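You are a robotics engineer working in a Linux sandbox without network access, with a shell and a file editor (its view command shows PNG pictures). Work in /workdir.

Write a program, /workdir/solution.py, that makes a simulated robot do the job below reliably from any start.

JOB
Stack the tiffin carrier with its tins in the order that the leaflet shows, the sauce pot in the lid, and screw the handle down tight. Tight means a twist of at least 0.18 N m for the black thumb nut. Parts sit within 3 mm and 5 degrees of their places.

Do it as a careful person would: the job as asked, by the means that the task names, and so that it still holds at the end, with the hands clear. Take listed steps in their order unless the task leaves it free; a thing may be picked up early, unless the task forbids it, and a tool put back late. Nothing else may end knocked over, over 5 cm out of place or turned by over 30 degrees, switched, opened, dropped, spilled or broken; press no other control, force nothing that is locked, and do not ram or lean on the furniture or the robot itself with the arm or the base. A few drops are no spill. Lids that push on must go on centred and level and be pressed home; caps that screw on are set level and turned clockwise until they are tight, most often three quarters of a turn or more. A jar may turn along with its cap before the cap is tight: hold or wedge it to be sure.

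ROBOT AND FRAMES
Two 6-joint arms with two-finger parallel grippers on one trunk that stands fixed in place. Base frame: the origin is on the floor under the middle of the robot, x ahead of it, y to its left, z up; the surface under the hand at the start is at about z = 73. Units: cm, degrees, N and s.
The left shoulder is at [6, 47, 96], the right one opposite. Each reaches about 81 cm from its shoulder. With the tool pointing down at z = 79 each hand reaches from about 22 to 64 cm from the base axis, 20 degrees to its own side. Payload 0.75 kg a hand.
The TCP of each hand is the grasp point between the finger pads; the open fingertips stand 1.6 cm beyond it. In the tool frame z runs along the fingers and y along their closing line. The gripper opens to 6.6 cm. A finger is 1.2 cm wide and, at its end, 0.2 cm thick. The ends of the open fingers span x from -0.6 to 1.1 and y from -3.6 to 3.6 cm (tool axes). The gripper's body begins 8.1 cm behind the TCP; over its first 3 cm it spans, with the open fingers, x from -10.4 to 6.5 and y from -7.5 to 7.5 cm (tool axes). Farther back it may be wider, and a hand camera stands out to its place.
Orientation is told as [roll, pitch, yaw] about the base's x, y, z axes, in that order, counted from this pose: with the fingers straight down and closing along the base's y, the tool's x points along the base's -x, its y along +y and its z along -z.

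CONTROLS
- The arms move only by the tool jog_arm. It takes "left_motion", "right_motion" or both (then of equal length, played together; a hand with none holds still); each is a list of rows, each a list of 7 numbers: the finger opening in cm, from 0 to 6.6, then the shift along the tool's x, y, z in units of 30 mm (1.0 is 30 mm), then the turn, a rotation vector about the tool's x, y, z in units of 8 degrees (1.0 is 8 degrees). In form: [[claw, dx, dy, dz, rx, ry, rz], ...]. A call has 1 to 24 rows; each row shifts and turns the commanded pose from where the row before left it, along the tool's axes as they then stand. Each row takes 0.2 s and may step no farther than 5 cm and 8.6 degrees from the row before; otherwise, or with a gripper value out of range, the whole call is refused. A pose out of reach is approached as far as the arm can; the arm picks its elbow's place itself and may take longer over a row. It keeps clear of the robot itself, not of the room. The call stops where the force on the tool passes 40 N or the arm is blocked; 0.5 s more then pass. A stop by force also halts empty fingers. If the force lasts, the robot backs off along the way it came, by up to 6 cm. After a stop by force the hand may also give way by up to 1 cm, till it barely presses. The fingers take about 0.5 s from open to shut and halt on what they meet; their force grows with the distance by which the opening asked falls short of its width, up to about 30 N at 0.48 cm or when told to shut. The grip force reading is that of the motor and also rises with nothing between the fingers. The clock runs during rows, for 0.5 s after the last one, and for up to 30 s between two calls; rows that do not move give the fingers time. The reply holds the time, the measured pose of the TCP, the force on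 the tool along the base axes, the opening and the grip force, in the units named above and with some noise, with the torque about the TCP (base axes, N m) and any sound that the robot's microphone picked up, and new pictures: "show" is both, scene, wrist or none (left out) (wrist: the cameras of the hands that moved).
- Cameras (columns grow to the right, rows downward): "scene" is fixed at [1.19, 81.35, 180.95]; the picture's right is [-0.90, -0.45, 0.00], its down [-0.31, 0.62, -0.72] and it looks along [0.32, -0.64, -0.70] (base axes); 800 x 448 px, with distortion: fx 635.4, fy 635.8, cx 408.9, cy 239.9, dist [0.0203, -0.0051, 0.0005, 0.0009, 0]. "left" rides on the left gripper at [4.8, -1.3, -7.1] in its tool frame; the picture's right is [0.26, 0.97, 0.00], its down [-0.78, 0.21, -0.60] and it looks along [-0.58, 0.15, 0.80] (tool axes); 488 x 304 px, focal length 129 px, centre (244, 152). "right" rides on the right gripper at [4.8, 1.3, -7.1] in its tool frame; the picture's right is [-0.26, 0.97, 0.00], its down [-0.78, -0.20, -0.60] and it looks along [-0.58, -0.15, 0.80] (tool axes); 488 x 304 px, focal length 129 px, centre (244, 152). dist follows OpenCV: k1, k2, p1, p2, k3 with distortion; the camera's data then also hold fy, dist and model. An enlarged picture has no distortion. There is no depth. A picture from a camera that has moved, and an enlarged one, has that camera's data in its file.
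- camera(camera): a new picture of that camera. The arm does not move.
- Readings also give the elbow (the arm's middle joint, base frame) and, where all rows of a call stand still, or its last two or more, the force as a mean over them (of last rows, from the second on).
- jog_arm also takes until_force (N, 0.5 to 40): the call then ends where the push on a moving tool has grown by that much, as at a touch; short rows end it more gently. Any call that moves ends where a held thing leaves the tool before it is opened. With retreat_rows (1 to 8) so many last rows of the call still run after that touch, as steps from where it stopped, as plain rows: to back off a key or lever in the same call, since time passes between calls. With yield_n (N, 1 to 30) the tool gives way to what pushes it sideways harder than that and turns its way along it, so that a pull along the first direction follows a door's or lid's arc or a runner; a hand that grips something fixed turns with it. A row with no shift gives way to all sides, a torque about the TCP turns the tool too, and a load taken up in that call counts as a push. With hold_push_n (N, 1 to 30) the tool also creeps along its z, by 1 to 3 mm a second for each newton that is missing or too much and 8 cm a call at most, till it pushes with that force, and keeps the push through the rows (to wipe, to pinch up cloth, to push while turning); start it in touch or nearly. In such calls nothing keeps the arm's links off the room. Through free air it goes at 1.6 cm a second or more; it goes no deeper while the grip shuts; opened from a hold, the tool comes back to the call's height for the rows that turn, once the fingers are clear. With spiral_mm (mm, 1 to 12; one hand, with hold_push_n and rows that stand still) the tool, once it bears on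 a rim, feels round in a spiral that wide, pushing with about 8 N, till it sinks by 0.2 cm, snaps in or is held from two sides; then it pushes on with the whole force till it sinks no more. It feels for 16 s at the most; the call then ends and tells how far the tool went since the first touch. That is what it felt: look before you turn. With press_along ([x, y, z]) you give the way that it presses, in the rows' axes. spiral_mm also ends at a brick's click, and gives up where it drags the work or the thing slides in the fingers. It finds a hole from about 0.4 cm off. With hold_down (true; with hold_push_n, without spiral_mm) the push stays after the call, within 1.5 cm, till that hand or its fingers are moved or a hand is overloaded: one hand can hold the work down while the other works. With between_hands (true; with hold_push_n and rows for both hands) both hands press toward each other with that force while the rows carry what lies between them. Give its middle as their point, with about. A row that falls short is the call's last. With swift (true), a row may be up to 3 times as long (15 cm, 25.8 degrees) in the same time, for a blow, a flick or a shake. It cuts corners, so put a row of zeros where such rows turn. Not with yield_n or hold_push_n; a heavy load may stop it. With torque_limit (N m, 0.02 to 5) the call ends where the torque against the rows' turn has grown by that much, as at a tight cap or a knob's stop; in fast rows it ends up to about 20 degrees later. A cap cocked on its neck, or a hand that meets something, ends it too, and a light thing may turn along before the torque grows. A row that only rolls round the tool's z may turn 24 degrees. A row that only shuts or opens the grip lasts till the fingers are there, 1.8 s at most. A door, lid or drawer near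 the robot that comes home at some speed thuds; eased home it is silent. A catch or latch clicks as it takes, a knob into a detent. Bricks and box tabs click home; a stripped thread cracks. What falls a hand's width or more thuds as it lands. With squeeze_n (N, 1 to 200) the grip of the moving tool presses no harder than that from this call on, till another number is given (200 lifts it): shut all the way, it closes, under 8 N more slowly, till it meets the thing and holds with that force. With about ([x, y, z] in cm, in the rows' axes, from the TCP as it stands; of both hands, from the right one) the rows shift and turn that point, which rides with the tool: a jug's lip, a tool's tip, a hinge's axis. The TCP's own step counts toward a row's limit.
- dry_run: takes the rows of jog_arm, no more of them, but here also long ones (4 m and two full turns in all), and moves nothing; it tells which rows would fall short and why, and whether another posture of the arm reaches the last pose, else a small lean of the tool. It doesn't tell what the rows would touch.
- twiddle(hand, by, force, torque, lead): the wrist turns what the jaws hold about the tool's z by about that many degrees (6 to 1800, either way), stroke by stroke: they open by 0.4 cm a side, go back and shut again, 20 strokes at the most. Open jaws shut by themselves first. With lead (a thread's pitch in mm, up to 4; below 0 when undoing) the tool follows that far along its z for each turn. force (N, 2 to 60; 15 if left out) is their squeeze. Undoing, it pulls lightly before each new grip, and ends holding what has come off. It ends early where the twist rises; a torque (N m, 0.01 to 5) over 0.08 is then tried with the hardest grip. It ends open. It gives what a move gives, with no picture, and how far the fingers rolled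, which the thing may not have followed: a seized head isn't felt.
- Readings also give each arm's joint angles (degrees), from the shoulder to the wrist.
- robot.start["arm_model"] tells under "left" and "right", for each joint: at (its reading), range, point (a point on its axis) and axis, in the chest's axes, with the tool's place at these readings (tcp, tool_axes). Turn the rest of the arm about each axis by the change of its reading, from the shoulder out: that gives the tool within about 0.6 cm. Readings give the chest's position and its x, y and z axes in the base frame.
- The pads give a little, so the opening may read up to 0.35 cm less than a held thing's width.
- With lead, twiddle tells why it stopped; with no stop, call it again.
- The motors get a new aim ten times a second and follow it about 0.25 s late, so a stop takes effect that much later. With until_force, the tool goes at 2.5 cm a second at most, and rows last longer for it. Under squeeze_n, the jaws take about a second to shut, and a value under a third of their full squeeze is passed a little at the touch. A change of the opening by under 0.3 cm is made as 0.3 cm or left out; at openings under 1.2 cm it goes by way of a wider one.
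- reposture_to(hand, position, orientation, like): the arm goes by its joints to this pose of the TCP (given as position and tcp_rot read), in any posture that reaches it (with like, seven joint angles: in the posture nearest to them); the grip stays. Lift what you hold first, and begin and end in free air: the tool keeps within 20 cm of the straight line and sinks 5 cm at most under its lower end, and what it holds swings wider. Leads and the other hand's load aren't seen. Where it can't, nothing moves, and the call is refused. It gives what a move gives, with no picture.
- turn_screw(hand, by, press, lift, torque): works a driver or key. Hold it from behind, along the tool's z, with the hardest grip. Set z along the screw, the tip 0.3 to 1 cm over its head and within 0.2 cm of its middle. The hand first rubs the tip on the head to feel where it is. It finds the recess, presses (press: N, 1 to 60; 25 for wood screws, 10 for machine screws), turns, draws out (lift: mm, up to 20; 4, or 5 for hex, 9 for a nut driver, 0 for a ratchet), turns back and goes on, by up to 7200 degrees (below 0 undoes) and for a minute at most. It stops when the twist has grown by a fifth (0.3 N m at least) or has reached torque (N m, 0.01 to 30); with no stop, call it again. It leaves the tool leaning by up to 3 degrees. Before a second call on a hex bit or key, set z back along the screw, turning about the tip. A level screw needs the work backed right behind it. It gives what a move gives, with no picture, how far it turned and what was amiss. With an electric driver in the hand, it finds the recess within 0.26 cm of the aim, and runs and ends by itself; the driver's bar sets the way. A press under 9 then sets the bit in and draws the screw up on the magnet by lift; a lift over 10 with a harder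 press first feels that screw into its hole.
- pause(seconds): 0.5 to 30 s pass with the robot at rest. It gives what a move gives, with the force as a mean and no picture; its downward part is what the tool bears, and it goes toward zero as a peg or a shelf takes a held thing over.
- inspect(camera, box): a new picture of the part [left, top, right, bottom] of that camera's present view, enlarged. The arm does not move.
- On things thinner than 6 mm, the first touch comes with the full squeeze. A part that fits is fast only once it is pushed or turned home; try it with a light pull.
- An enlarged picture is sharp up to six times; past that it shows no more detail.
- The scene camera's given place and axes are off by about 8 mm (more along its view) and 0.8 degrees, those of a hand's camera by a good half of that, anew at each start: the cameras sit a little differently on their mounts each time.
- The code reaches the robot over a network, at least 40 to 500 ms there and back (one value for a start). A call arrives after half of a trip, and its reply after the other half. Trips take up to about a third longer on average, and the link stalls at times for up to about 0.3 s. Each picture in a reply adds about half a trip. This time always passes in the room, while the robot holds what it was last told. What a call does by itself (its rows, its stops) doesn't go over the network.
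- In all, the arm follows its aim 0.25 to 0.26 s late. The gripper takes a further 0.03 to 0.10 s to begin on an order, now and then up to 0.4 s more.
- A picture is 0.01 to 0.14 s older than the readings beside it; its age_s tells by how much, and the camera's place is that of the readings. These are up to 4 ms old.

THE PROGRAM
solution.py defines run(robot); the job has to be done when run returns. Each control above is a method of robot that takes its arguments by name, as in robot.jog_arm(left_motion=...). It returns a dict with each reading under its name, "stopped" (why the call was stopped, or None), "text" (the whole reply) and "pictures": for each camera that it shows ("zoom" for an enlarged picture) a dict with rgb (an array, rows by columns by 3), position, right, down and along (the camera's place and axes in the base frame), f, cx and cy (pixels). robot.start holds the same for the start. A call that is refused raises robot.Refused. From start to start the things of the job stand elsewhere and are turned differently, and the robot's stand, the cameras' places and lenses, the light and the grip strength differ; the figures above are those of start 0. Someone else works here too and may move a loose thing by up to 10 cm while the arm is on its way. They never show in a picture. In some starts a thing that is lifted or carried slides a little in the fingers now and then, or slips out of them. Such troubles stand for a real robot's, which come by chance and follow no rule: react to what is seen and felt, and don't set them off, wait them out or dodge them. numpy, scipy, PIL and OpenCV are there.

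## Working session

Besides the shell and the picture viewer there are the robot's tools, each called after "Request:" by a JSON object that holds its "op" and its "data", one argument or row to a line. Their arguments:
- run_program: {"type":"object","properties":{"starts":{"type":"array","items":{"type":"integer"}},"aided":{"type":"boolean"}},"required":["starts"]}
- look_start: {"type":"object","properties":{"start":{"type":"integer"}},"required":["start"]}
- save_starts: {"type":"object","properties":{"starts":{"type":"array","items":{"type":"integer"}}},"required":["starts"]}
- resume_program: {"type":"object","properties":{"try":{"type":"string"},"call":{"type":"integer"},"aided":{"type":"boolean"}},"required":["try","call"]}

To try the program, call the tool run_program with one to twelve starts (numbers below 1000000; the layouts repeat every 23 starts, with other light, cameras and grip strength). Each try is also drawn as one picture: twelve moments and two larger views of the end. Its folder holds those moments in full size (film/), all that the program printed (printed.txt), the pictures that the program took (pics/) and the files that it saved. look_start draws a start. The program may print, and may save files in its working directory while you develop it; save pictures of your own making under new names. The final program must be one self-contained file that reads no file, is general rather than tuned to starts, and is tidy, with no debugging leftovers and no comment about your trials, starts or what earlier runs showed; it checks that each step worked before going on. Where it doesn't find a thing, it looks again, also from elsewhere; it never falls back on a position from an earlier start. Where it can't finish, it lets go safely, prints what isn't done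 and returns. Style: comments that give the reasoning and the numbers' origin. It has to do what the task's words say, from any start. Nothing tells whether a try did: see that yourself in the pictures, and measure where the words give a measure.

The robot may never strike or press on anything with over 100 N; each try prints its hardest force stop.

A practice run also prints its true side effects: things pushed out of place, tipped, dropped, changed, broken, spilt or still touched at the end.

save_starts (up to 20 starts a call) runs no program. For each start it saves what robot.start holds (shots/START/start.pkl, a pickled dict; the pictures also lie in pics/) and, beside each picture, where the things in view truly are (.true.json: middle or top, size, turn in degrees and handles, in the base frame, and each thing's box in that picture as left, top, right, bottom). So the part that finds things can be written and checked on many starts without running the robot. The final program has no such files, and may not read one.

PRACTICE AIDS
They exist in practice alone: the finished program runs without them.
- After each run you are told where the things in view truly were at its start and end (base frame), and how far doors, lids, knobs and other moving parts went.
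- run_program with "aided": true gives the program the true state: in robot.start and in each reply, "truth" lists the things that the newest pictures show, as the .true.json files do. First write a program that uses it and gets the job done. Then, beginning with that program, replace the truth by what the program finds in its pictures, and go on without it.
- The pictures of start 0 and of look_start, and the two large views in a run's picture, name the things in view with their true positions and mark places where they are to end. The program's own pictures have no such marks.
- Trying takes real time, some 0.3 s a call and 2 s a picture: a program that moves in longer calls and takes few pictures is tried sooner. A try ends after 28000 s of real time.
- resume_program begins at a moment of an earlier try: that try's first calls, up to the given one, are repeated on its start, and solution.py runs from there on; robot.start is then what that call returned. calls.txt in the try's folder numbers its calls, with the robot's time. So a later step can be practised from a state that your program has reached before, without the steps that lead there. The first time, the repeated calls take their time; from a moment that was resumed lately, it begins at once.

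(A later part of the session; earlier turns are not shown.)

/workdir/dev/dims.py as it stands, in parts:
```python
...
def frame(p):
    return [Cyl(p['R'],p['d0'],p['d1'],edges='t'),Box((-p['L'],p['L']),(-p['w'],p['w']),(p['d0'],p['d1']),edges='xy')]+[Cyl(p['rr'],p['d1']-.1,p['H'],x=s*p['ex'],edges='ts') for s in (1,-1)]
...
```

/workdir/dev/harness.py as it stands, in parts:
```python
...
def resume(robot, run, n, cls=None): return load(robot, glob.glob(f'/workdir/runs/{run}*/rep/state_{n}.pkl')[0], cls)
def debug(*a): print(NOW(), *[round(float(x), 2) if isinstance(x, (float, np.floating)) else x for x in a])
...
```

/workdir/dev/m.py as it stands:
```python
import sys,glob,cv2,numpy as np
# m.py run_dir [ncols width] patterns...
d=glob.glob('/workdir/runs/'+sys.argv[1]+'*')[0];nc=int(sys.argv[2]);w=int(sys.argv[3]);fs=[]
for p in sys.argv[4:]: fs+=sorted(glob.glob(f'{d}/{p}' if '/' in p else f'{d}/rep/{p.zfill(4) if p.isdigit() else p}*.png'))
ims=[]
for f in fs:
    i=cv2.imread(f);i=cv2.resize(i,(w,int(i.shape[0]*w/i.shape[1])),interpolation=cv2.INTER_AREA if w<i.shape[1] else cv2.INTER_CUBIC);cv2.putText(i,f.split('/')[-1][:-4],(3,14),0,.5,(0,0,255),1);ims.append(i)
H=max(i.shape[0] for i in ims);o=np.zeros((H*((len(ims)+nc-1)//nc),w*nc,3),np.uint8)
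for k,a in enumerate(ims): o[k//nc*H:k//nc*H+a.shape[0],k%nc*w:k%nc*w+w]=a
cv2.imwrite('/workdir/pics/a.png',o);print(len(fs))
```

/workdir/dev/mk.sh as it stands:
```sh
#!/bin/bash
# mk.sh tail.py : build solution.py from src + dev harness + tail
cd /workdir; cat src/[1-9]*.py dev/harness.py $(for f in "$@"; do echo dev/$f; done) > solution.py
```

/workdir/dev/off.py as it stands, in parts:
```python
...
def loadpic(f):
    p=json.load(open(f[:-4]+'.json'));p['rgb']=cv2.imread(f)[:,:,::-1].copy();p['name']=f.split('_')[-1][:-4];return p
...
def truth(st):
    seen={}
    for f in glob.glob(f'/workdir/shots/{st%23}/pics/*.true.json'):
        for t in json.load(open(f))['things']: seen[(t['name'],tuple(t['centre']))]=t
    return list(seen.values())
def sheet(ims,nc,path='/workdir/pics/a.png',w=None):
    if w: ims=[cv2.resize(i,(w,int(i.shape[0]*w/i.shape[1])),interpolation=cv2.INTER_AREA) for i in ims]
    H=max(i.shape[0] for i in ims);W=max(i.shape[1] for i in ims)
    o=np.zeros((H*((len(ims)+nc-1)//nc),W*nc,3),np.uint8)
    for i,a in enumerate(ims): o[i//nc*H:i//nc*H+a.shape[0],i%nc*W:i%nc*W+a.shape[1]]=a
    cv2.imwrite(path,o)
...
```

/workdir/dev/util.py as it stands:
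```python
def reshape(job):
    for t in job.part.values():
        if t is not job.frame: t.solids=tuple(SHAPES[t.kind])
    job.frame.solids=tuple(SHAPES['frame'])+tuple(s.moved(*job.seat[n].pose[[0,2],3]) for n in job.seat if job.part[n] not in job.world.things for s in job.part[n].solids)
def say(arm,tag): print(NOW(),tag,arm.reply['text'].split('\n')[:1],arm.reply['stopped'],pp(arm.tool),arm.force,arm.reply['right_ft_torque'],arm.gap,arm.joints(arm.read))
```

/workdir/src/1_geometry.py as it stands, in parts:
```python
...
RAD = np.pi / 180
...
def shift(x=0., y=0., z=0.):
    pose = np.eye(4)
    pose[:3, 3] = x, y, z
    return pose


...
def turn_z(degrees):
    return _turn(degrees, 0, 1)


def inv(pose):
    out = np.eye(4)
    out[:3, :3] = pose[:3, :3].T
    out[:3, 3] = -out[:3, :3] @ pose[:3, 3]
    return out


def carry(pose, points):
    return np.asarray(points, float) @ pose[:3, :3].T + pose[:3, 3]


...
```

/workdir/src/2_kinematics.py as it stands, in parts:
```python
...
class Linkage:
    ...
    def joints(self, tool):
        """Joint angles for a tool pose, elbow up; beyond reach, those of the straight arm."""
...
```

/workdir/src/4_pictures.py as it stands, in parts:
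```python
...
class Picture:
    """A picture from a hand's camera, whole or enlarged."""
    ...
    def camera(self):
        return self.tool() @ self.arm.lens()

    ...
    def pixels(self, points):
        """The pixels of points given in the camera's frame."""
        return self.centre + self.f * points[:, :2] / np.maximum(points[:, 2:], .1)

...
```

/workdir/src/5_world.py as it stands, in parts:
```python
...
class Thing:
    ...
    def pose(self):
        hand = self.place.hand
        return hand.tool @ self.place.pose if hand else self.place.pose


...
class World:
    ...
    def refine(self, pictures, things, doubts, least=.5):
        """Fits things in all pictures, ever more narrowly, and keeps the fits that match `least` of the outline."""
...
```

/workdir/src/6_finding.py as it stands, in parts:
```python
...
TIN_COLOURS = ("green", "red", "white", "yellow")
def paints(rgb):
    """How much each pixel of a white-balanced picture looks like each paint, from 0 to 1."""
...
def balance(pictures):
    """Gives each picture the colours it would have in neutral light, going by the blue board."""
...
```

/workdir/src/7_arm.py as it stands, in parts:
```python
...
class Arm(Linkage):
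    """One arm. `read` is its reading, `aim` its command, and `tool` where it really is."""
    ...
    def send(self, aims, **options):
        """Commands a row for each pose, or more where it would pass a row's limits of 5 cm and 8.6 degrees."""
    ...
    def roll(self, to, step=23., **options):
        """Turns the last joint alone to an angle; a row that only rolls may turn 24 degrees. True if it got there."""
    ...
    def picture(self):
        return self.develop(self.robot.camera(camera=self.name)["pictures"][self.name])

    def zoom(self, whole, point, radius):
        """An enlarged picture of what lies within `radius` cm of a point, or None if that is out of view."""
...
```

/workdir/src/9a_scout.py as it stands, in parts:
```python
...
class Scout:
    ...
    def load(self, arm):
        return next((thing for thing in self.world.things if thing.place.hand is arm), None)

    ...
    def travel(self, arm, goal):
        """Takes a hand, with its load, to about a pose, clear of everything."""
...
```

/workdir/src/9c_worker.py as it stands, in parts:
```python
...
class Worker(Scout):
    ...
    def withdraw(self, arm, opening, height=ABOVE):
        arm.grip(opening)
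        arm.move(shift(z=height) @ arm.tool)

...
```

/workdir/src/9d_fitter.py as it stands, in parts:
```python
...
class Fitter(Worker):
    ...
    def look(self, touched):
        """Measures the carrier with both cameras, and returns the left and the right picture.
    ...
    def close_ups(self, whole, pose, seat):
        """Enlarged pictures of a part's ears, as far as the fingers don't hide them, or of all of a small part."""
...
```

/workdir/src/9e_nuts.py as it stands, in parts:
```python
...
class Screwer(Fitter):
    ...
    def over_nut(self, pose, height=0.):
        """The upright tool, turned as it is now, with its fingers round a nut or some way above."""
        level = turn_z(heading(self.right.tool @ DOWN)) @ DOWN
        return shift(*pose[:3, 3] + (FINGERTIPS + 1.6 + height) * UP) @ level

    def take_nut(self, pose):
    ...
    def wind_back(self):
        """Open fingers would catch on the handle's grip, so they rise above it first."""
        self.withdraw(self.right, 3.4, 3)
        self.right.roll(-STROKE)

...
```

```bash
cd /workdir && grep -v '^left_\|^right_\|^left$' runs/032_start5/printed.txt | cut -c1-170 | grep -v "take nut\|confirm" | awk 'NR>8' | head -190; grep -n "^1162\|^1188" runs/032_start5/moves.txt | cut -c1-1400
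```

```text
[636] zooms [0.63 0.68 0.88 0.88] [ 44.25 -13.13  73.8 ] h122.8 t0.0 [ 0.19 -1.02  7.23] 0.81
[641] trimmed 0.03 [-0.26  0.13  6.71]
[642] plunged [ 0.29 -0.85 -2.17]
[648] track nut 1 0.96 0.9 1 [-0.04 -0.01  0.08 -0.51  0.09 -0.  ]
[648] whole [0.78 0.93] [ 44.26 -13.12  73.8 ] h122.2 t0.3 [  0.44   0.2  -11.3 ]
[649] zooms [0.46 0.58 0.85 0.85] [ 44.17 -13.15  73.79] h122.2 t0.6 [ -0.12   0.05 -11.79] 1.44
SAVED 649 threaded
[657] gauge 0.92 [0.51 0.58 0.9  0.85] [ 44.29 -13.09  73.8 ] h122.6 t0.1 [0.21 1.09 6.04]
[663] stroke None 149.81 [0.2, -0.23, 0.06] [-5.7 -5.4 -2. ]
[670] gauge 0.91 [0.51 0.62 0.89 0.86] [ 44.3  -13.07  73.79] h122.8 t0.1 [0.39 1.02 5.95]
[678] stroke None 149.85 [0.02, 0.2, 0.02] [-2.  -1.5 -0.1]
[685] gauge 0.89 [0.47 0.56 0.89 0.88] [ 44.07 -12.9   73.79] h123.4 t0.1 [-0.03  1.13  4.78]
[693] stroke None 149.68 [-0.09, -0.03, 0.07] [-2.9 -2.5  1. ]
[700] gauge 0.9 [0.47 0.6  0.9  0.82] [ 43.98 -12.83  73.8 ] h124.3 t0.1 [0.21 1.19 3.87]
[710] stroke None 149.79 [-0.24, -0.08, -0.01] [ 0.  1. -1.]
[717] gauge 0.9 [0.46 0.59 0.93 0.8 ] [ 43.96 -12.65  73.8 ] h124.0 t0.1 [0.08 1.3  2.81]
[722] stroke None 149.9 [-0.07, -0.22, 0.0] [-0.6 -1.7  3. ]
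[729] gauge 0.87 [0.43 0.55 0.87 0.85] [ 43.93 -12.6   73.8 ] h124.1 t0.1 [0.07 1.27 2.2 ]
[740] stroke None 150.02 [-0.18, -0.07, 0.03] [-3.  -3.4  0.5]
[747] gauge 0.91 [0.41 0.57 0.91 0.83] [ 43.83 -12.55  73.79] h124.9 t0.1 [0.19 1.06 1.85]
[755] stroke None 149.51 [0.07, -0.1, 0.05] [-1.8 -3.1 -0.5]
[762] gauge 0.89 [0.42 0.56 0.91 0.82] [ 43.65 -12.42  73.79] h125.9 t0.1 [0.4  1.2  0.74]
SAVED 762 snug
[769] at nut 2 [ 0.   -0.07 -0.02 -0.18 -0.02 -0.15] [-0.7  0.1  2.3]
[770] shut 2.48 2.6 [-0.01 -0.05  0.02 -0.08 -0.02 -0.15]
[772] track nut 2 0.98 0.97 1 [-0.08 -0.07  0.16 -0.48 -0.06  0.02]
SAVED 772 fetched
[778] track nut 2 0.93 0.91 1 [ 0.03  0.01 -0.03 -1.43 -0.41 -0.15]
[778] whole [0.75 0.93] [ 43.83 -12.47  73.79] h126.2 t0.1 [-0.76  1.89 16.85]
[782] track nut 2 0.96 0.92 1 [-0.04 -0.02  0.07  1.15  0.32  0.01]
[782] whole [0.62 0.95] [ 43.85 -12.49  73.79] h126.3 t0.1 [ 0.53 -0.18  7.59]
[783] zooms [0.48 0.65 0.93 0.85] [ 43.78 -12.46  73.79] h126.3 t0.1 [ 1.29 -0.46  6.32] 1.44
[785] trimmed 0.03 [-0.29  0.17  5.48]
[786] plunged [-0.13  1.06 -2.13]
[792] track nut 2 0.93 0.93 1 [ 0.03  0.02 -0.04 -1.36 -1.43  0.14]
[792] whole [0.5  0.86] [ 43.67 -12.4   73.73] h126.2 t0.8 [-2.16  1.52 -7.74]
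[793] zooms [0.56 0.72 0.97 0.8 ] [ 43.6  -12.44  73.74] h126.2 t0.6 [-1.34  1.26 -9.06] 0.92
SAVED 793 threaded
[801] gauge 0.97 [0.5  0.56 0.97 0.45] [ 43.8  -12.55  73.79] h126.0 t0.1 [-1.32  0.92  7.44]
[808] stroke None 149.79 [-0.17, 0.1, 0.05] [6.1 4.9 3.1]
[815] gauge 0.96 [0.51 0.59 0.95 0.82] [ 43.74 -12.6   73.79] h125.5 t0.1 [-1.48  0.88  6.75]
[823] stroke None 149.82 [-0.18, -0.08, 0.04] [1.5 1.3 3.8]
[830] gauge 0.95 [0.5  0.57 0.96 0.44] [ 43.82 -12.75  73.79] h125.4 t0.0 [-0.57  0.89  5.78]
[841] stroke None 150.14 [-0.15, -0.19, 0.02] [-0.5 -0.8 -0.5]
[848] gauge 0.92 [0.51 0.66 0.93 0.8 ] [ 43.78 -12.71  73.79] h125.5 t0.1 [-0.59  0.28  3.84]
[859] stroke None 150.01 [-0.09, 0.17, 0.04] [1.5 0.3 2.8]
[866] gauge 0.95 [0.52 0.67 0.92 0.83] [ 43.83 -12.74  73.8 ] h125.3 t0.1 [-0.92  0.02  3.19]
[874] stroke None 150.27 [-0.22, 0.14, 0.07] [0.9 0.  0.1]
[881] gauge 0.92 [0.5  0.65 0.89 0.74] [ 43.91 -12.76  73.8 ] h126.0 t0.1 [-0.74 -0.42  1.96]
[887] stroke None 150.15 [-0.1, -0.04, 0.03] [ 3.   0.7 -0.4]
[894] gauge 0.97 [0.5  0.64 0.96 0.81] [ 43.96 -12.74  73.8 ] h126.4 t0.1 [-0.61 -0.61  1.22]
[902] stroke None 108.13 [0.07, -0.24, 0.05] [-4.3 -2.7 -1.5]
[909] gauge 0.96 [0.52 0.68 0.93 0.79] [ 43.99 -12.69  73.8 ] h126.6 t0.1 [-0.47 -1.07  0.49]
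SAVED 909 snug
[917] tighten [ 44.   -12.74  73.8 ] h126.4 t0.1
[925] free [-0.31, 0.15, 0.07]
[932] tighten [ 43.98 -12.74  73.8 ] h127.1 t0.1
[942] free [0.2, -0.1, 0.29]
[949] tighten [ 43.98 -12.83  73.8 ] h126.2 t0.1
[959] stopped at -148.51 [0.0, 0.3, -0.05] time: 1269.5
[960] twist 0.07 -148.3 -147.41 [-2.8 -1.8 -0.8] None
[961] twist 0.14 -147.09 -145.91 [1.  1.6 1.7] None
[962] twist 0.19 -146.1 -144.41 [1.4 1.7 2.3] None
[963] twist 0.2 -144.49 -142.91 [1.5 0.5 1.5] None
[964] twist 0.21 -142.87 -141.41 [4.8 1.8 5.2] None
[965] twist 0.23 -141.59 -139.91 [-1.3 -1.6  0.8] None
[966] twist 0.15 -139.57 -138.41 [2.7 1.4 1.9] None
[967] twist 0.13 -138.11 -136.91 [-2.3 -2.2 -0.5] None
[968] twist 0.18 -136.66 -135.41 [1.5 1.1 2. ] None
[969] twist 0.2 -135.39 -133.91 [-4.3 -3.5 -1.1] None
[970] twist 0.12 -133.85 -132.41 [1.5 0.2 0.8] None
[971] twist 0.18 -132.67 -130.91 [2.4 0.1 1.9] None
[972] twist 0.21 -131.07 -129.41 [ 1.1 -0.1  1.9] None
[973] twist 0.25 -129.87 -127.91 [1.7 0.6 2.4] None
[974] twist 0.23 -128.27 -126.41 [-4.  -3.6 -0.1] None
[975] twist 0.21 -126.32 -124.91 [ 1.1 -0.6  2.1] None
[976] twist 0.22 -125.27 -123.41 [1.4 0.1 0.5] None
[977] twist 0.22 -123.68 -121.91 [1.5 0.5 2.9] None
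[978] twist 0.22 -122.08 -120.41 [2.  0.4 1.1] None
[979] twist 0.27 -120.77 -118.91 [2.4 1.3 3.7] None
[980] twist 0.24 -119.17 -117.41 [1.1 0.7 1.6] None
[981] twist 0.25 -117.66 -115.91 [0.9 0.9 1.5] None
[982] twist 0.24 -115.97 -114.41 [2.  0.7 3. ] None
[983] twist 0.18 -114.72 -112.91 [1.3 0.9 3.5] None
[984] twist 0.25 -113.01 -111.41 [2.  1.2 2.7] None
[991] tighten [ 43.96 -12.84  73.8 ] h125.5 t0.0
[995] stopped at -147.97 [-0.02, 0.14, -0.1] time: 1316.7
[996] twist 0.05 -147.93 -146.51 [-5.  -3.2 -4.1] None
[997] twist 0.16 -147.19 -145.01 [1.5 0.6 3.3] None
[998] twist 0.19 -145.5 -143.51 [-1.6 -1.1 -3.9] None
[999] twist 0.21 -144.32 -142.01 [-1.1 -1.2 -1.2] None
[1000] twist 0.18 -142.78 -140.51 [-0.5 -0.3 -0.6] None
[1001] twist 0.23 -141.51 -139.01 [-3.9 -3.1 -3.6] None
[1002] twist 0.2 -139.51 -137.51 [0.9 0.3 0.4] None
[1003] twist 0.18 -138.37 -136.01 [4.4 2.4 6.2] None
[1004] twist 0.23 -136.79 -134.51 [-2.  -1.8 -0.9] None
[1005] twist 0.2 -135.49 -133.01 [-0.7 -1.1 -1.7] None
[1006] twist 0.23 -133.78 -131.51 [1.5 0.8 2.9] None
[1007] twist 0.23 -132.32 -130.01 [2.1 1.2 3.1] None
[1008] twist 0.22 -131.02 -128.51 [2.4 0.6 1.7] None
[1009] twist 0.25 -129.24 -127.01 [-4.7 -4.  -3. ] None
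[1010] twist 0.2 -127.86 -125.51 [ 0.9 -0.2  1. ] None
[1011] twist 0.25 -126.28 -124.01 [1.2 0.1 2.8] None
[1012] twist 0.22 -125.12 -122.51 [2.  0.5 1.8] None
[1013] twist 0.21 -123.66 -121.01 [-6.5 -4.3 -2.6] None
[1014] twist 0.24 -121.87 -119.51 [ 1.2 -0.7  1.5] None
[1015] twist 0.27 -120.47 -118.01 [0.3 0.3 2.3] None
[1016] twist 0.3 -119.06 -116.51 [1.3 0.8 2.6] None
0.3
SAVED 1019 tight
[1028] tighten [ 43.92 -12.96  73.79] h126.3 t0.1
[1034] free [-0.23, 0.04, 0.1]
[1041] tighten [ 43.89 -12.89  73.8 ] h126.3 t0.1
[1045] stopped at -112.23 [0.23, -0.24, -0.1] time: 1404.3
[1046] twist 0.06 -112.23 -110.78 [-1.5 -2.7 -2.7] None
[1047] twist 0.09 -110.84 -109.28 [-3.6 -5.  -5.6] None
[1048] twist 0.05 -109.36 -107.78 [2.  1.9 1.4] None
[1049] twist 0.1 -107.76 -106.28 [3.6 3.6 4.1] None
[1050] twist 0.12 -106.3 -104.78 [2.1 1.6 1.5] None
[1051] twist 0.09 -104.97 -103.28 [-5.4 -5.6 -5.1] None
[1052] twist 0.13 -103.35 -101.78 [0.9 0.3 0.2] None
[1053] twist 0.14 -101.84 -100.28 [-2.3 -2.8 -2.3] None
[1054] twist 0.11 -100.39 -98.78 [-0.2 -0.6  0.9] None
[1055] twist 0.11 -98.76 -97.28 [-4.1 -5.9 -4.3] None
[1056] twist 0.11 -97.3 -95.78 [1.9 0.3 1. ] None
[1057] twist 0.09 -95.74 -94.28 [1.7 0.9 0.6] None
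[1058] twist 0.11 -94.42 -92.78 [-4.3 -4.7 -5.2] None
[1059] twist 0.1 -92.83 -91.28 [4.2 4.6 4.6] None
[1060] twist 0.14 -91.31 -89.78 [-0.1  1.4  0.5] None
[1061] twist 0.1 -89.75 -88.28 [4.5 4.3 4.3] None
[1062] twist 0.1 -88.44 -86.78 [-2.8 -2.8 -2.8] None
[1063] twist 0.16 -86.62 -85.28 [ 0.8 -0.1  0.6] None
[1064] twist 0.14 -85.58 -83.78 [ 0.2  1.2 -0.1] None
[1065] twist 0.11 -83.76 -82.28 [-1.  -2.2 -3.1] None
[1066] twist 0.11 -82.3 -80.78 [1.3 0.9 1.8] None
[1067] twist 0.14 -81.1 -79.28 [1.5 0.6 0.6] None
[1068] twist 0.12 -79.23 -77.78 [5.7 6.8 6.1] None
[1069] twist 0.08 -77.92 -76.28 [-0.2  0.2 -1.6] None
[1070] twist 0.1 -76.26 -74.78 [-4.1 -5.5 -4.8] None
[1077] tighten [ 43.86 -12.74  73.8 ] h125.6 t0.0
[1083] stopped at -132.46 [0.35, -0.23, -0.15] time: 1457.4
[1084] twist 0.08 -132.36 -130.23 [-2.3 -1.6  0.9] None
[1085] twist 0.13 -131.26 -128.73 [-1.6 -1.7  0.3] None
[1086] twist 0.14 -129.75 -127.23 [-1.6 -2.2  0.4] None
[1087] twist 0.12 -128.25 -125.73 [-1.7 -2.9 -0.7] None
[1088] twist 0.12 -126.74 -124.23 [-2.2 -2.6 -0.6] None
[1089] twist 0.13 -125.34 -122.73 [-2.5 -3.4  0.9] None
[1090] twist 0.1 -123.81 -121.23 [-1.6 -2.7  0.4] None
[1091] twist 0.12 -121.96 -119.73 [3.9 5.4 3.9] None
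[1092] twist 0.15 -120.81 -118.23 [-0.9 -3.1  0.5] None
[1093] twist 0.13 -119.35 -116.73 [1.4 1.5 0.5] None
[1094] twist 0.13 -117.61 -115.23 [3.2 5.  3.6] None
[1095] twist 0.14 -116.4 -113.73 [-1.7 -2.1 -1. ] None
[1096] twist 0.14 -114.77 -112.23 [-1.2 -2.6  0.7] None
[1097] twist 0.13 -113.08 -110.73 [-2.7 -1.9 -0.3] None
[1098] twist 0.15 -111.77 -109.23 [-2.7 -3.3  0.2] None
[1099] twist 0.11 -110.05 -107.73 [-4.4 -5.2  0.8] None
[1100] twist 0.15 -108.97 -106.23 [1.  0.9 1.4] None
[1101] twist 0.11 -107.35 -104.73 [-5.2 -6.6 -0.7] None
[1102] twist 0.14 -105.5 -103.23 [1.8 2.1 3.2] None
[1103] twist 0.14 -104.39 -101.73 [-1.4 -2.3 -0.2] None
[1104] twist 0.18 -102.81 -100.23 [5.9 6.8 5.7] None
[1105] twist 0.13 -100.99 -98.73 [-1.2 -2.9 -0.8] None
[1106] twist 0.11 -99.87 -97.23 [-4.3 -5.2 -0.3] None
[1107] twist 0.14 -98.3 -95.73 [-3.7 -4.9 -0.5] None
[1108] twist 0.17 -96.92 -94.23 [3.3 4.  5. ] None
[1115] tighten [ 43.81 -12.51  73.81] h125.3 t0.1
[1120] stopped at -149.11 [-0.31, 0.16, -0.13] time: 1506.9
[1121] twist 0.08 -149.37 -146.28 [-2.1 -3.4 -0.4] None
[1122] twist 0.14 -148.29 -144.78 [-1.7 -1.1 -0.1] None
[1123] twist 0.16 -146.64 -143.28 [-5.6 -5.3 -0.1] None
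[1124] twist 0.12 -145.24 -141.78 [1.2 0.4 0.5] None
[1125] twist 0.09 -143.24 -140.28 [1.1 1.1 0.4] None
[1126] twist 0.14 -142.03 -138.78 [-2.4 -2.7 -0.5] None
[1127] twist 0.14 -140.58 -137.28 [3.9 4.6 3.9] None
[1128] twist 0.12 -139.37 -135.78 [-1.9 -3.1 -0.9] None
[1129] twist 0.17 -137.77 -134.28 [-2.3 -2.6  0. ] None
[1130] twist 0.14 -136.07 -132.78 [3.5 4.2 4. ] None
[1131] twist 0.12 -134.84 -131.28 [-2.1 -3.8  0.1] None
[1132] twist 0.13 -133.33 -129.78 [-2.6 -3.4 -0.5] None
[1133] twist 0.13 -131.77 -128.28 [-2.7 -3.   0.4] None
[1134] twist 0.13 -130.27 -126.78 [-1.4 -2.2  0.1] None
[1135] twist 0.13 -128.93 -125.28 [-2.5 -2.8  0. ] None
[1136] twist 0.13 -127.36 -123.78 [-2.6 -4.8  0. ] None
[1137] twist 0.15 -125.87 -122.28 [-2.2 -2.6 -0.1] None
[1138] twist 0.18 -124.34 -120.78 [-2.  -2.2 -0.4] None
[1139] twist 0.15 -122.74 -119.28 [-2.1 -3.3 -0.1] None
[1140] twist 0.14 -121.23 -117.78 [-2.3 -2.2  0. ] None
[1141] twist 0.2 -119.64 -116.28 [1.  0.5 1. ] None
[1142] twist 0.16 -118.31 -114.78 [-2.  -3.2 -0.6] None
421:1162 jog_arm time: 1559.9 | left_position: [45.33, 4.98, 97.33] | left_tcp_rot: [16.9, -46.6, -118.3] | left_ft_force: [0.7, 0.0, 0.8] | left_ft_torque: [0.02, 0.01, -0.01] | left_finger_gap: 6.56 | left_grip_force: 0.0 | left_joint angles: [33.5, 30.1, 0.0, 76.4, 51.4, 58.3, -99.9] | left_elbow: [22.79, 35.77, 119.01] | right_position: [39.13, -6.53, 92.78] | right_tcp_rot: [-0.1, 0.9, -161.8] | right_ft_force: [-2.6, -2.8, -0.1] | right_ft_torque: [0.38, -0.21, -0.1] | right_finger_gap: 2.43 | right_grip_force: 31.8 | right_joint angles: [50.9, 35.7, 0.0, 62.3, -0.4, 81.3, -147.3] | right_elbow: [20.1, -29.7, 116.9] | right joints allow a turn about the tool's z of: [320.0, -20.0] | chest position: [-0.01, 0.0, 96.0] | chest axes: [[1.0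, 0.0, 0.0], [0.0, 1.0, 0.0], [0.0, 0.0, 1.0]] | stopped in row 4 (right hand): the torque grew by the amount asked; the commanded pose is now the measured one
443:1188 jog_arm time: 1595.4 | left_position: [45.33, 4.98, 97.33] | left_tcp_rot: [16.9, -46.6, -118.3] | left_ft_force: [-0.2, 0.9, 0.7] | left_ft_torque: [0.03, -0.01, 0.03] | left_finger_gap: 6.56 | left_grip_force: 0.0 | left_joint angles: [33.5, 30.1, 0.0, 76.4, 51.4, 58.3, -99.9] | left_elbow: [22.79, 35.77, 119.01] | right_position: [47.43, -18.77, 92.68] | right_tcp_rot: [-0.8, 0.0, -176.5] | right_ft_force: [1.5, 1.1, 0.7] | right_ft_torque: [-0.11, 0.14, -0.12] | right_finger_gap: 2.42 | right_grip_force: 32.0 | right_joint angles: [34.0, 31.1, 0.0, 70.4, 0.7, 78.1, -149.7] | right_elbow: [23.09, -35.51, 118.61] | right joints allow a turn about the tool's z of: [320.0, -20.0] | chest position: [-0.01, 0.0, 96.0] | chest axes: [[1.0, 0.0, 0.0], [0.0, 1.0, 0.0], [0.0, 0.0, 1.0]] | stopped in row 3 (right hand): the torque grew by the amount asked; the commanded pose is now the measured one
```

View /workdir/runs/032_start5/film.png

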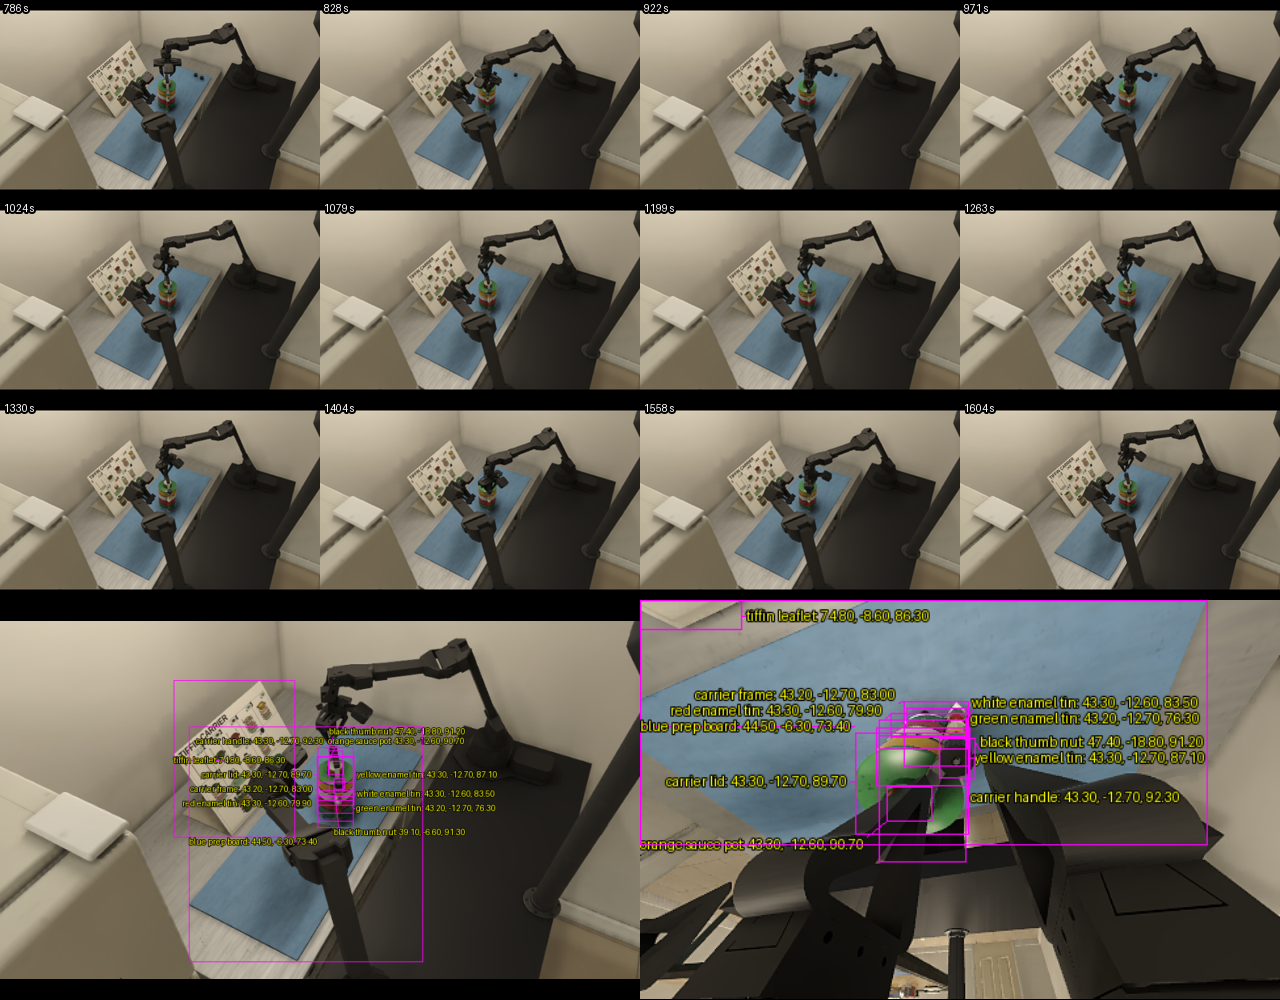

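```bash
cd /workdir && cat > dev/r3.py <<'E'
def run(robot):
    job=resume(robot,'032',1194,Screwer);arm=job.right
    for n in ('nut 2','nut 1'):
        seat=job.seat[n];arm.claw=3.8
        job.travel(arm,job.over_nut(job.frame.pose@seat.pose,3.5));job.wind_back()
        zooms = [zoom for whole in job.look(False) for zoom in job.close_ups(whole, job.frame.pose @ seat.pose, seat)]
        job.world.refine(zooms, [job.frame], (.2, .1), .3)
        job.take_nut(job.frame.pose@seat.pose)
        for k in range(8):
            tw=[]
            for j in range(3):
                arm.send([arm.aim@turn_z(1),arm.aim@turn_z(2),arm.aim@turn_z(3),arm.aim@turn_z(3)]);tw.append(arm.reply['right_ft_torque'][2])
            print(n,'%.1f %.1f'%(arm.joints(arm.aim)[5],arm.joints(arm.read)[5]),tw,arm.reply.get('sound'),arm.gap,end=' ')
            d=arm.robot.camera(camera='left');tr=d['truth'] if isinstance(d['truth'],list) else d['truth']['things']
            print([(x['name'][-5:],x['centre'][2],x['yaw'],x['tilt']) for x in tr if x['name'][-4:] in('rame',' nut',' lid')])
            if abs([x for x in tr if x['name']=='carrier frame'][0]['yaw']+56)>25: break
        arm.send([arm.aim@turn_z(-2)]);job.withdraw(arm,3.4,4)
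E
dev/mk.sh util.py r3.py
```

```text
(no output)
```

Request:
{"op": "resume_program", "data": {
  "try": "032_start5",
  "call": 1194,
  "aided": true
}}

```text
start 5: the program ran to its end; ended at 1711 s after 89 calls; force stops 0; side effects: none; picture: runs/033_start5/film.png
truly, at the start (base frame, cm): green enamel tin middle [38.0, -26.8, 75.6], turned -90.0 degrees; red enamel tin middle [53.5, 14.2, 75.6], turned -90.0 degrees; white enamel tin middle [53.5, -26.8, 75.6], turned -90.0 degrees; yellow enamel tin middle [32.9, 17.9, 75.6], turned 98.0 degrees; carrier lid middle [51.8, 36.0, 74.6], turned -157.0 degrees; orange sauce pot middle [37.8, 34.1, 75.1], turned -163.0 degrees; carrier handle middle [51.4, -48.8, 76.4], turned -21.0 degrees; black thumb nut middle [37.8, -45.9, 74.8], turned 65.0 degrees; black thumb nut middle [32.9, -45.1, 74.8], turned -177.0 degrees; carrier frame middle [47.5, -6.3, 83.0], turned -90.0 degrees; blue prep board middle [44.5, -6.3, 73.4], turned -90.0 degrees; tiffin leaflet middle [74.8, -8.6, 86.3], turned -91.0 degrees
truly, at the end (base frame, cm): green enamel tin middle [42.0, -14.7, 76.3], turned -84.0 degrees; red enamel tin middle [42.1, -14.7, 79.9], turned -84.0 degrees; white enamel tin middle [42.1, -14.7, 83.5], turned 96.0 degrees; yellow enamel tin middle [42.1, -14.7, 87.1], turned 96.0 degrees; carrier lid middle [42.1, -14.7, 89.7], turned 96.0 degrees; orange sauce pot middle [42.1, -14.7, 90.7], turned -22.0 degrees; carrier handle middle [42.1, -14.7, 92.3], turned 96.0 degrees; black thumb nut middle [41.3, -7.4, 91.3], turned 26.0 degrees; carrier frame middle [42.0, -14.7, 83.0], turned -84.0 degrees; blue prep board middle [44.5, -6.3, 73.4], turned -90.0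 degrees; tiffin leaflet middle [74.8, -8.6, 86.3], turned -91.0 degrees
[1206] take nut [-0.03 -0.03  0.06 -0.05  0.25  0.14] [1.9 1.  0.6]
nut 2 -141.3 -144.1 [0.37, 0.38, 0.41] None 2.42 [('r lid', 89.7, 124.0, 0), ('b nut', 91.2, -165.0, 0), ('b nut', 91.3, 55.0, 0), ('frame', 83.0, -56.0, 0)]
nut 2 -132.3 -135.1 [0.4, 0.41, 0.4] None 2.45 [('r lid', 89.7, 124.0, 0), ('b nut', 91.2, -169.0, 0), ('b nut', 91.3, 55.0, 0), ('frame', 83.0, -56.0, 0)]
nut 2 -123.3 -126.0 [0.4, 0.22, 0.42] None 2.43 [('r lid', 89.7, 123.0, 0), ('b nut', 91.2, -173.0, 0), ('b nut', 91.3, 53.0, 0), ('frame', 83.0, -57.0, 0)]
nut 2 -114.3 -116.3 [0.48, 0.54, 0.26] None 2.4 [('r lid', 89.7, 122.0, 0), ('b nut', 91.2, -176.0, 0), ('b nut', 91.3, 53.0, 0), ('frame', 83.1, -58.0, 0)]
nut 2 -105.3 -107.2 [0.29, 0.31, 0.28] None 2.35 [('r lid', 89.7, 123.0, 0), ('b nut', 91.2, -177.0, 0), ('b nut', 91.3, 53.0, 0), ('frame', 83.0, -57.0, 0)]
nut 2 -96.3 -100.7 [0.48, 0.57, 0.68] None 2.35 [('r lid', 89.8, 122.0, 1), ('b nut', 91.2, 178.0, 1), ('b nut', 91.3, 52.0, 1), ('frame', 83.1, -58.0, 1)]
nut 2 -87.3 -87.6 [0.71, 0.71, 0.1] None 2.24 [('r lid', 89.8, 121.0, 1), ('b nut', 91.3, 172.0, 1), ('b nut', 91.3, 52.0, 1), ('frame', 83.1, -59.0, 1)]
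nut 2 -78.3 -81.2 [0.27, 0.35, 0.39] None 2.13 [('r lid', 89.8, 122.0, 1), ('b nut', 91.3, 173.0, 1), ('b nut', 91.3, 53.0, 1), ('frame', 83.1, -58.0, 1)]
[1255] take nut [-0.02 -0.01 -0.06 -0.14  0.05 -0.02] [-3.5 -3.9 -1.3]
nut 1 -140.5 -142.3 [0.29, 0.14, 0.24] None 2.42 [('r lid', 89.7, 121.0, 0), ('b nut', 91.2, 173.0, 0), ('b nut', 91.3, 52.0, 0), ('frame', 83.0, -59.0, 0)]
nut 1 -131.5 -134.4 [0.29, 0.37, 0.4] None 2.42 [('r lid', 89.7, 121.0, 0), ('b nut', 91.2, 173.0, 0), ('b nut', 91.3, 52.0, 0), ('frame', 83.0, -59.0, 0)]
nut 1 -122.5 -124.2 [0.49, 0.45, 0.31] None 2.43 [('r lid', 89.7, 121.0, 0), ('b nut', 91.2, 172.0, 0), ('b nut', 91.3, 51.0, 0), ('frame', 83.0, -59.0, 0)]
nut 1 -113.5 -115.7 [0.56, 0.46, 0.34] None 2.43 [('r lid', 89.8, 113.0, 0), ('b nut', 91.2, 164.0, 0), ('b nut', 91.3, 43.0, 0), ('frame', 83.1, -67.0, 0)]
nut 1 -104.5 -107.2 [0.31, 0.31, 0.33] None 2.43 [('r lid', 89.8, 104.0, 1), ('b nut', 91.3, 156.0, 1), ('b nut', 91.3, 35.0, 1), ('frame', 83.1, -76.0, 1)]
nut 1 -95.5 -98.1 [0.33, 0.33, 0.4] None 2.43 [('r lid', 89.9, 95.0, 2), ('b nut', 91.5, 147.0, 2), ('b nut', 91.3, 26.0, 2), ('frame', 83.2, -85.0, 2)]
```

```bash
cd /workdir && ls runs/013_start5 runs/013_start5/pics | head -60; ls runs/025_start5/rep | head -40; ls pics
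```

```text
runs/013_start5:
calls.txt
film
film.png
log.jsonl
pics
printed.txt
solution.py

runs/013_start5/pics:
000_left.json
000_left.png
000_right.json
000_right.png
000_scene.json
000_scene.png
006_left.json
006_left.png
008_left.json
008_left.png
011_left.json
011_left.png
013_left.json
013_left.png
016_left.json
016_left.png
017_zoom.json
017_zoom.png
019_left.json
019_left.png
022_left.json
022_left.png
025_right.json
025_right.png
028_right.json
028_right.png
031_right.json
031_right.png
033_right.json
033_right.png
036_right.json
036_right.png
037_zoom.json
037_zoom.png
039_right.json
039_right.png
042_right.json
042_right.png
0008_left.pkl
0008_left.png
0010_left.pkl
0010_left.png
0012_left.pkl
0012_left.png
0014_left.pkl
0014_left.png
0016_left.pkl
0016_left.png
0018_left.pkl
0018_left.png
0020_left.pkl
0020_left.png
0023_right.pkl
0023_right.png
0025_right.pkl
0025_right.png
0027_right.pkl
0027_right.png
0029_right.pkl
0029_right.png
0031_right.pkl
0031_right.png
0033_right.pkl
0033_right.png
0035_right.pkl
0035_right.png
0038_right.pkl
0038_right.png
0040_right.pkl
0040_right.png
0048_right.pkl
0048_right.png
0050_right.pkl
0050_right.png
0057_right.pkl
0057_right.png
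0059_right.pkl
0059_right.png
a.png
b.png
m0.png
m1.png
m2.png
m3.png
```

```bash
cd /workdir && python dev/m.py 013_start5 2 900 pics/036_right.png pics/037_zoom.png pics/016_left.png pics/017_zoom.png
```

```text
4
```

View /workdir/pics/a.png

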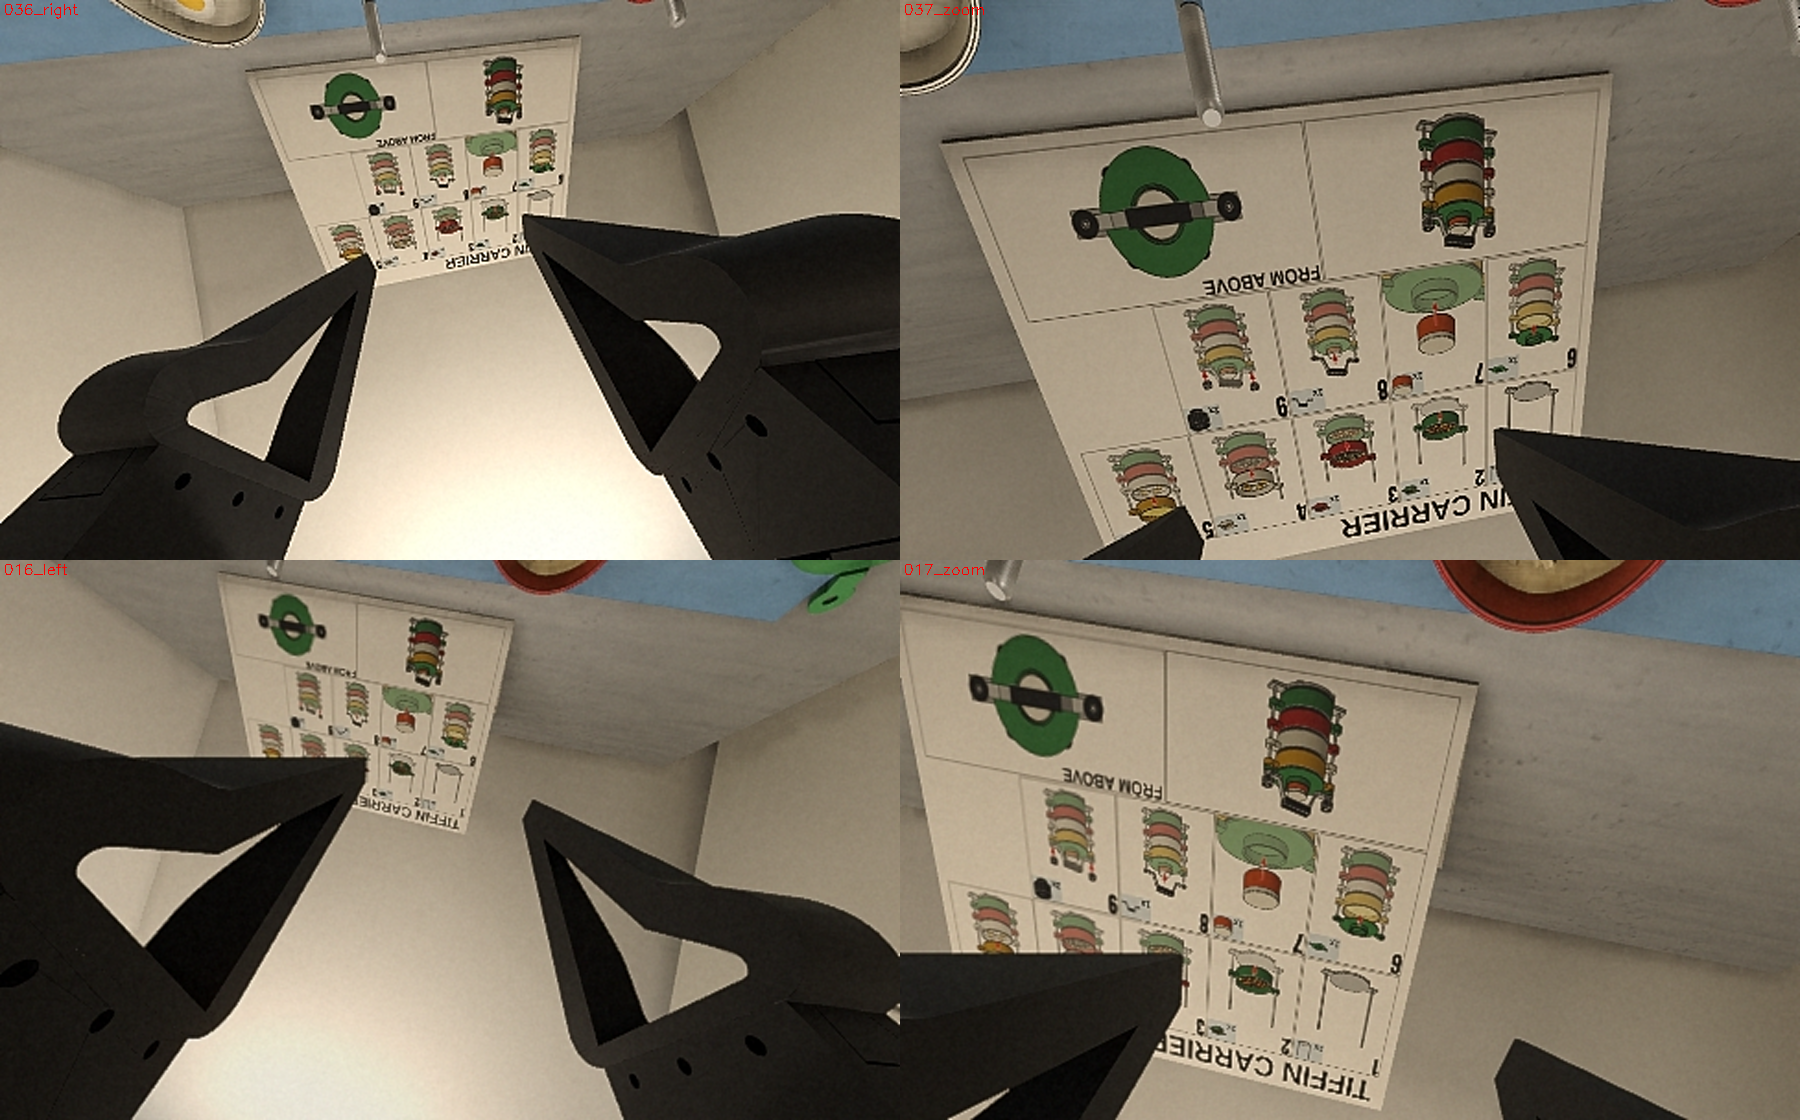

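```bash
cd /workdir && cat >> src/6_finding.py <<'E'
def on_leaflet(board, across, up):
    """Points on the leaflet, whose foot is about 23 cm behind the board's middle and which leans back by 30 degrees."""
    return board[:3, 3] + np.stack([23 + up / 2, across, up * np.cos(30 * RAD)], axis=-1)


def read_order(picture, board):
    """The tins' colours from the bottom up in the leaflet's drawing of the finished carrier, or None.

    The drawing is in the bottom row: four bands of colour with the green lid as a fifth. Every
    order is tried at every place there, and is as good as its worst band. White is the lack of paint.
    """
    points = on_leaflet(board, *np.meshgrid(np.arange(-28, 28, .1), np.arange(-4, 16, .1)))
    lookup = picture.pixels(carry(inv(picture.camera()), points.reshape(-1, 3))).astype(np.float32)
    paint = paints(cv2.remap(picture.rgb, lookup.reshape(*points.shape[:2], 2), None, cv2.INTER_LINEAR)
                   * picture.arm.gain)
    paint["white"] = 1 - np.max([paint[colour] for colour in TIN_COLOURS if colour != "white"], axis=0)
    band = {colour: cv2.blur(paint[colour], (14, 4)) for colour in TIN_COLOURS}
    scores = {order: max(np.min([np.roll(band[colour], -round(i * pitch), 0)
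                                 for i, colour in enumerate(order + ("green",))], axis=0).max()
                         for pitch in np.arange(9, 16, .5))       # mm; it depends on how far off the leaflet stands
              for order in itertools.permutations(TIN_COLOURS)}
    best, second = sorted(scores, key=scores.get)[:-3:-1]
    debug("leaflet", best, scores[best], second, scores[second])
    return best if scores[best] > max(.5, scores[second] + .25) else None


E
cd dev && cat t1.py | head -20; cat > t14.py <<'E'
from off import *
ims=[]
for st in (1,3,5,7,8,9,10,12,13,17,19,21):
    d=f'/workdir/runs/013_start{st}/pics/'
    class R: start=pickle.load(open(f'/workdir/shots/{st}/start.pkl','rb'))
    arms={n:Arm(R,n) for n in('left','right')}
    P=[Picture(p,arms[p['name']]) for p in map(loadpic,sorted(glob.glob(d+'*.png'))) if p['name'] in arms]
    balance(P)
    b=[t for t in truth(st) if 'board' in t['name']][0];B=shift(*b['centre'][:2],73)
    for f,a in zip(sorted(glob.glob(d+'*zoom.png')),('left','right')):
        p=Picture(loadpic(f),arms[a]);print(st,end=' ');read_order(p,B)
        pts=on_leaflet(B,*np.meshgrid(np.arange(-28,28,.1),np.arange(-4,16,.1)))
        lk=p.pixels(carry(inv(p.camera()),pts.reshape(-1,3))).astype(np.float32).reshape(*pts.shape[:2],2)
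        ims.append(np.clip(cv2.remap(p.rgb,lk,None,cv2.INTER_LINEAR)*p.arm.gain,0,255).astype(np.uint8)[::-1,::-1,::-1])
sheet(ims,3)
E
python t14.py
```

```text
from off import *
def calib(st,verbose=True):
    t0=time.time();arms,pics=survey(st);pics=[p for p in pics if p.f<130];W=World(arms);balance(pics)
    B=Thing('board','board',Place(find_board(pics),[3,3,.01,.02,.02,3]));W.things.append(B)
    plain=[board_only(p) for p in pics]
    for doubt,P in ((6,plain),(3,plain),(1.5,pics),(.7,pics)):
        W.sightings=[];F=[W.see(p,B,doubt,.25) for p in P];W.adjust(4)
    if verbose:
        print(st,np.array([f.match if f else 0 for f in F]),np.array([s.trust for s in W.sightings]).round(1))
        print('  ',B.pose[:2,3],heading(B.pose),[t['centre'] for t in truth(st) if 'board' in t['name']],time.time()-t0);[print('   ',a.errors) for a in arms]
    return W,pics
if __name__=='__main__':
    for st in map(int,sys.argv[1:]): calib(st)
1 [] leaflet ('white', 'green', 'red', 'yellow') 0.89 ('green', 'red', 'white', 'yellow') 0.89
1 [] leaflet ('white', 'green', 'red', 'yellow') 0.92 ('green', 'red', 'white', 'yellow') 0.87
3 [] leaflet ('white', 'green', 'red', 'yellow') 0.95 ('green', 'red', 'white', 'yellow') 0.86
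3 [] leaflet ('green', 'red', 'white', 'yellow') 0.92 ('white', 'green', 'red', 'yellow') 0.86
5 [] leaflet ('green', 'red', 'white', 'yellow') 0.99 ('white', 'green', 'red', 'yellow') 0.9
5 [] leaflet ('green', 'red', 'white', 'yellow') 1.0 ('white', 'green', 'red', 'yellow') 0.85
7 [] leaflet ('green', 'red', 'white', 'yellow') 0.92 ('white', 'green', 'red', 'yellow') 0.72
7 [] leaflet ('green', 'red', 'white', 'yellow') 0.93 ('white', 'green', 'red', 'yellow') 0.81
8 [] leaflet ('green', 'red', 'white', 'yellow') 0.98 ('white', 'green', 'red', 'yellow') 0.86
8 [] leaflet ('green', 'red', 'white', 'yellow') 0.93 ('white', 'green', 'red', 'yellow') 0.78
9 [] leaflet ('green', 'red', 'white', 'yellow') 0.89 ('white', 'green', 'red', 'yellow') 0.78
9 [] leaflet ('green', 'red', 'white', 'yellow') 0.89 ('white', 'green', 'red', 'yellow') 0.85
10 [] leaflet ('green', 'red', 'white', 'yellow') 0.93 ('white', 'green', 'red', 'yellow') 0.9
10 [] leaflet ('green', 'red', 'white', 'yellow') 0.98 ('white', 'green', 'red', 'yellow') 0.8
12 [] leaflet ('white', 'green', 'red', 'yellow') 0.93 ('green', 'red', 'white', 'yellow') 0.93
12 [] leaflet ('green', 'red', 'white', 'yellow') 0.92 ('white', 'green', 'red', 'yellow') 0.91
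13 [] leaflet ('green', 'red', 'white', 'yellow') 0.86 ('white', 'green', 'red', 'yellow') 0.8
13 [] leaflet ('green', 'red', 'white', 'yellow') 0.95 ('white', 'green', 'red', 'yellow') 0.81
17 [] leaflet ('green', 'red', 'white', 'yellow') 0.99 ('white', 'green', 'red', 'yellow') 0.83
17 [] leaflet ('green', 'red', 'white', 'yellow') 1.0 ('white', 'green', 'red', 'yellow') 0.86
19 [] leaflet ('white', 'green', 'red', 'yellow') 0.97 ('green', 'red', 'white', 'yellow') 0.95
19 [] leaflet ('green', 'red', 'white', 'yellow') 0.98 ('white', 'green', 'red', 'yellow') 0.92
21 [] leaflet ('green', 'red', 'white', 'yellow') 0.93 ('white', 'green', 'red', 'yellow') 0.78
21 [] leaflet ('green', 'red', 'white', 'yellow') 0.94 ('red', 'white', 'yellow', 'green') 0.75
```

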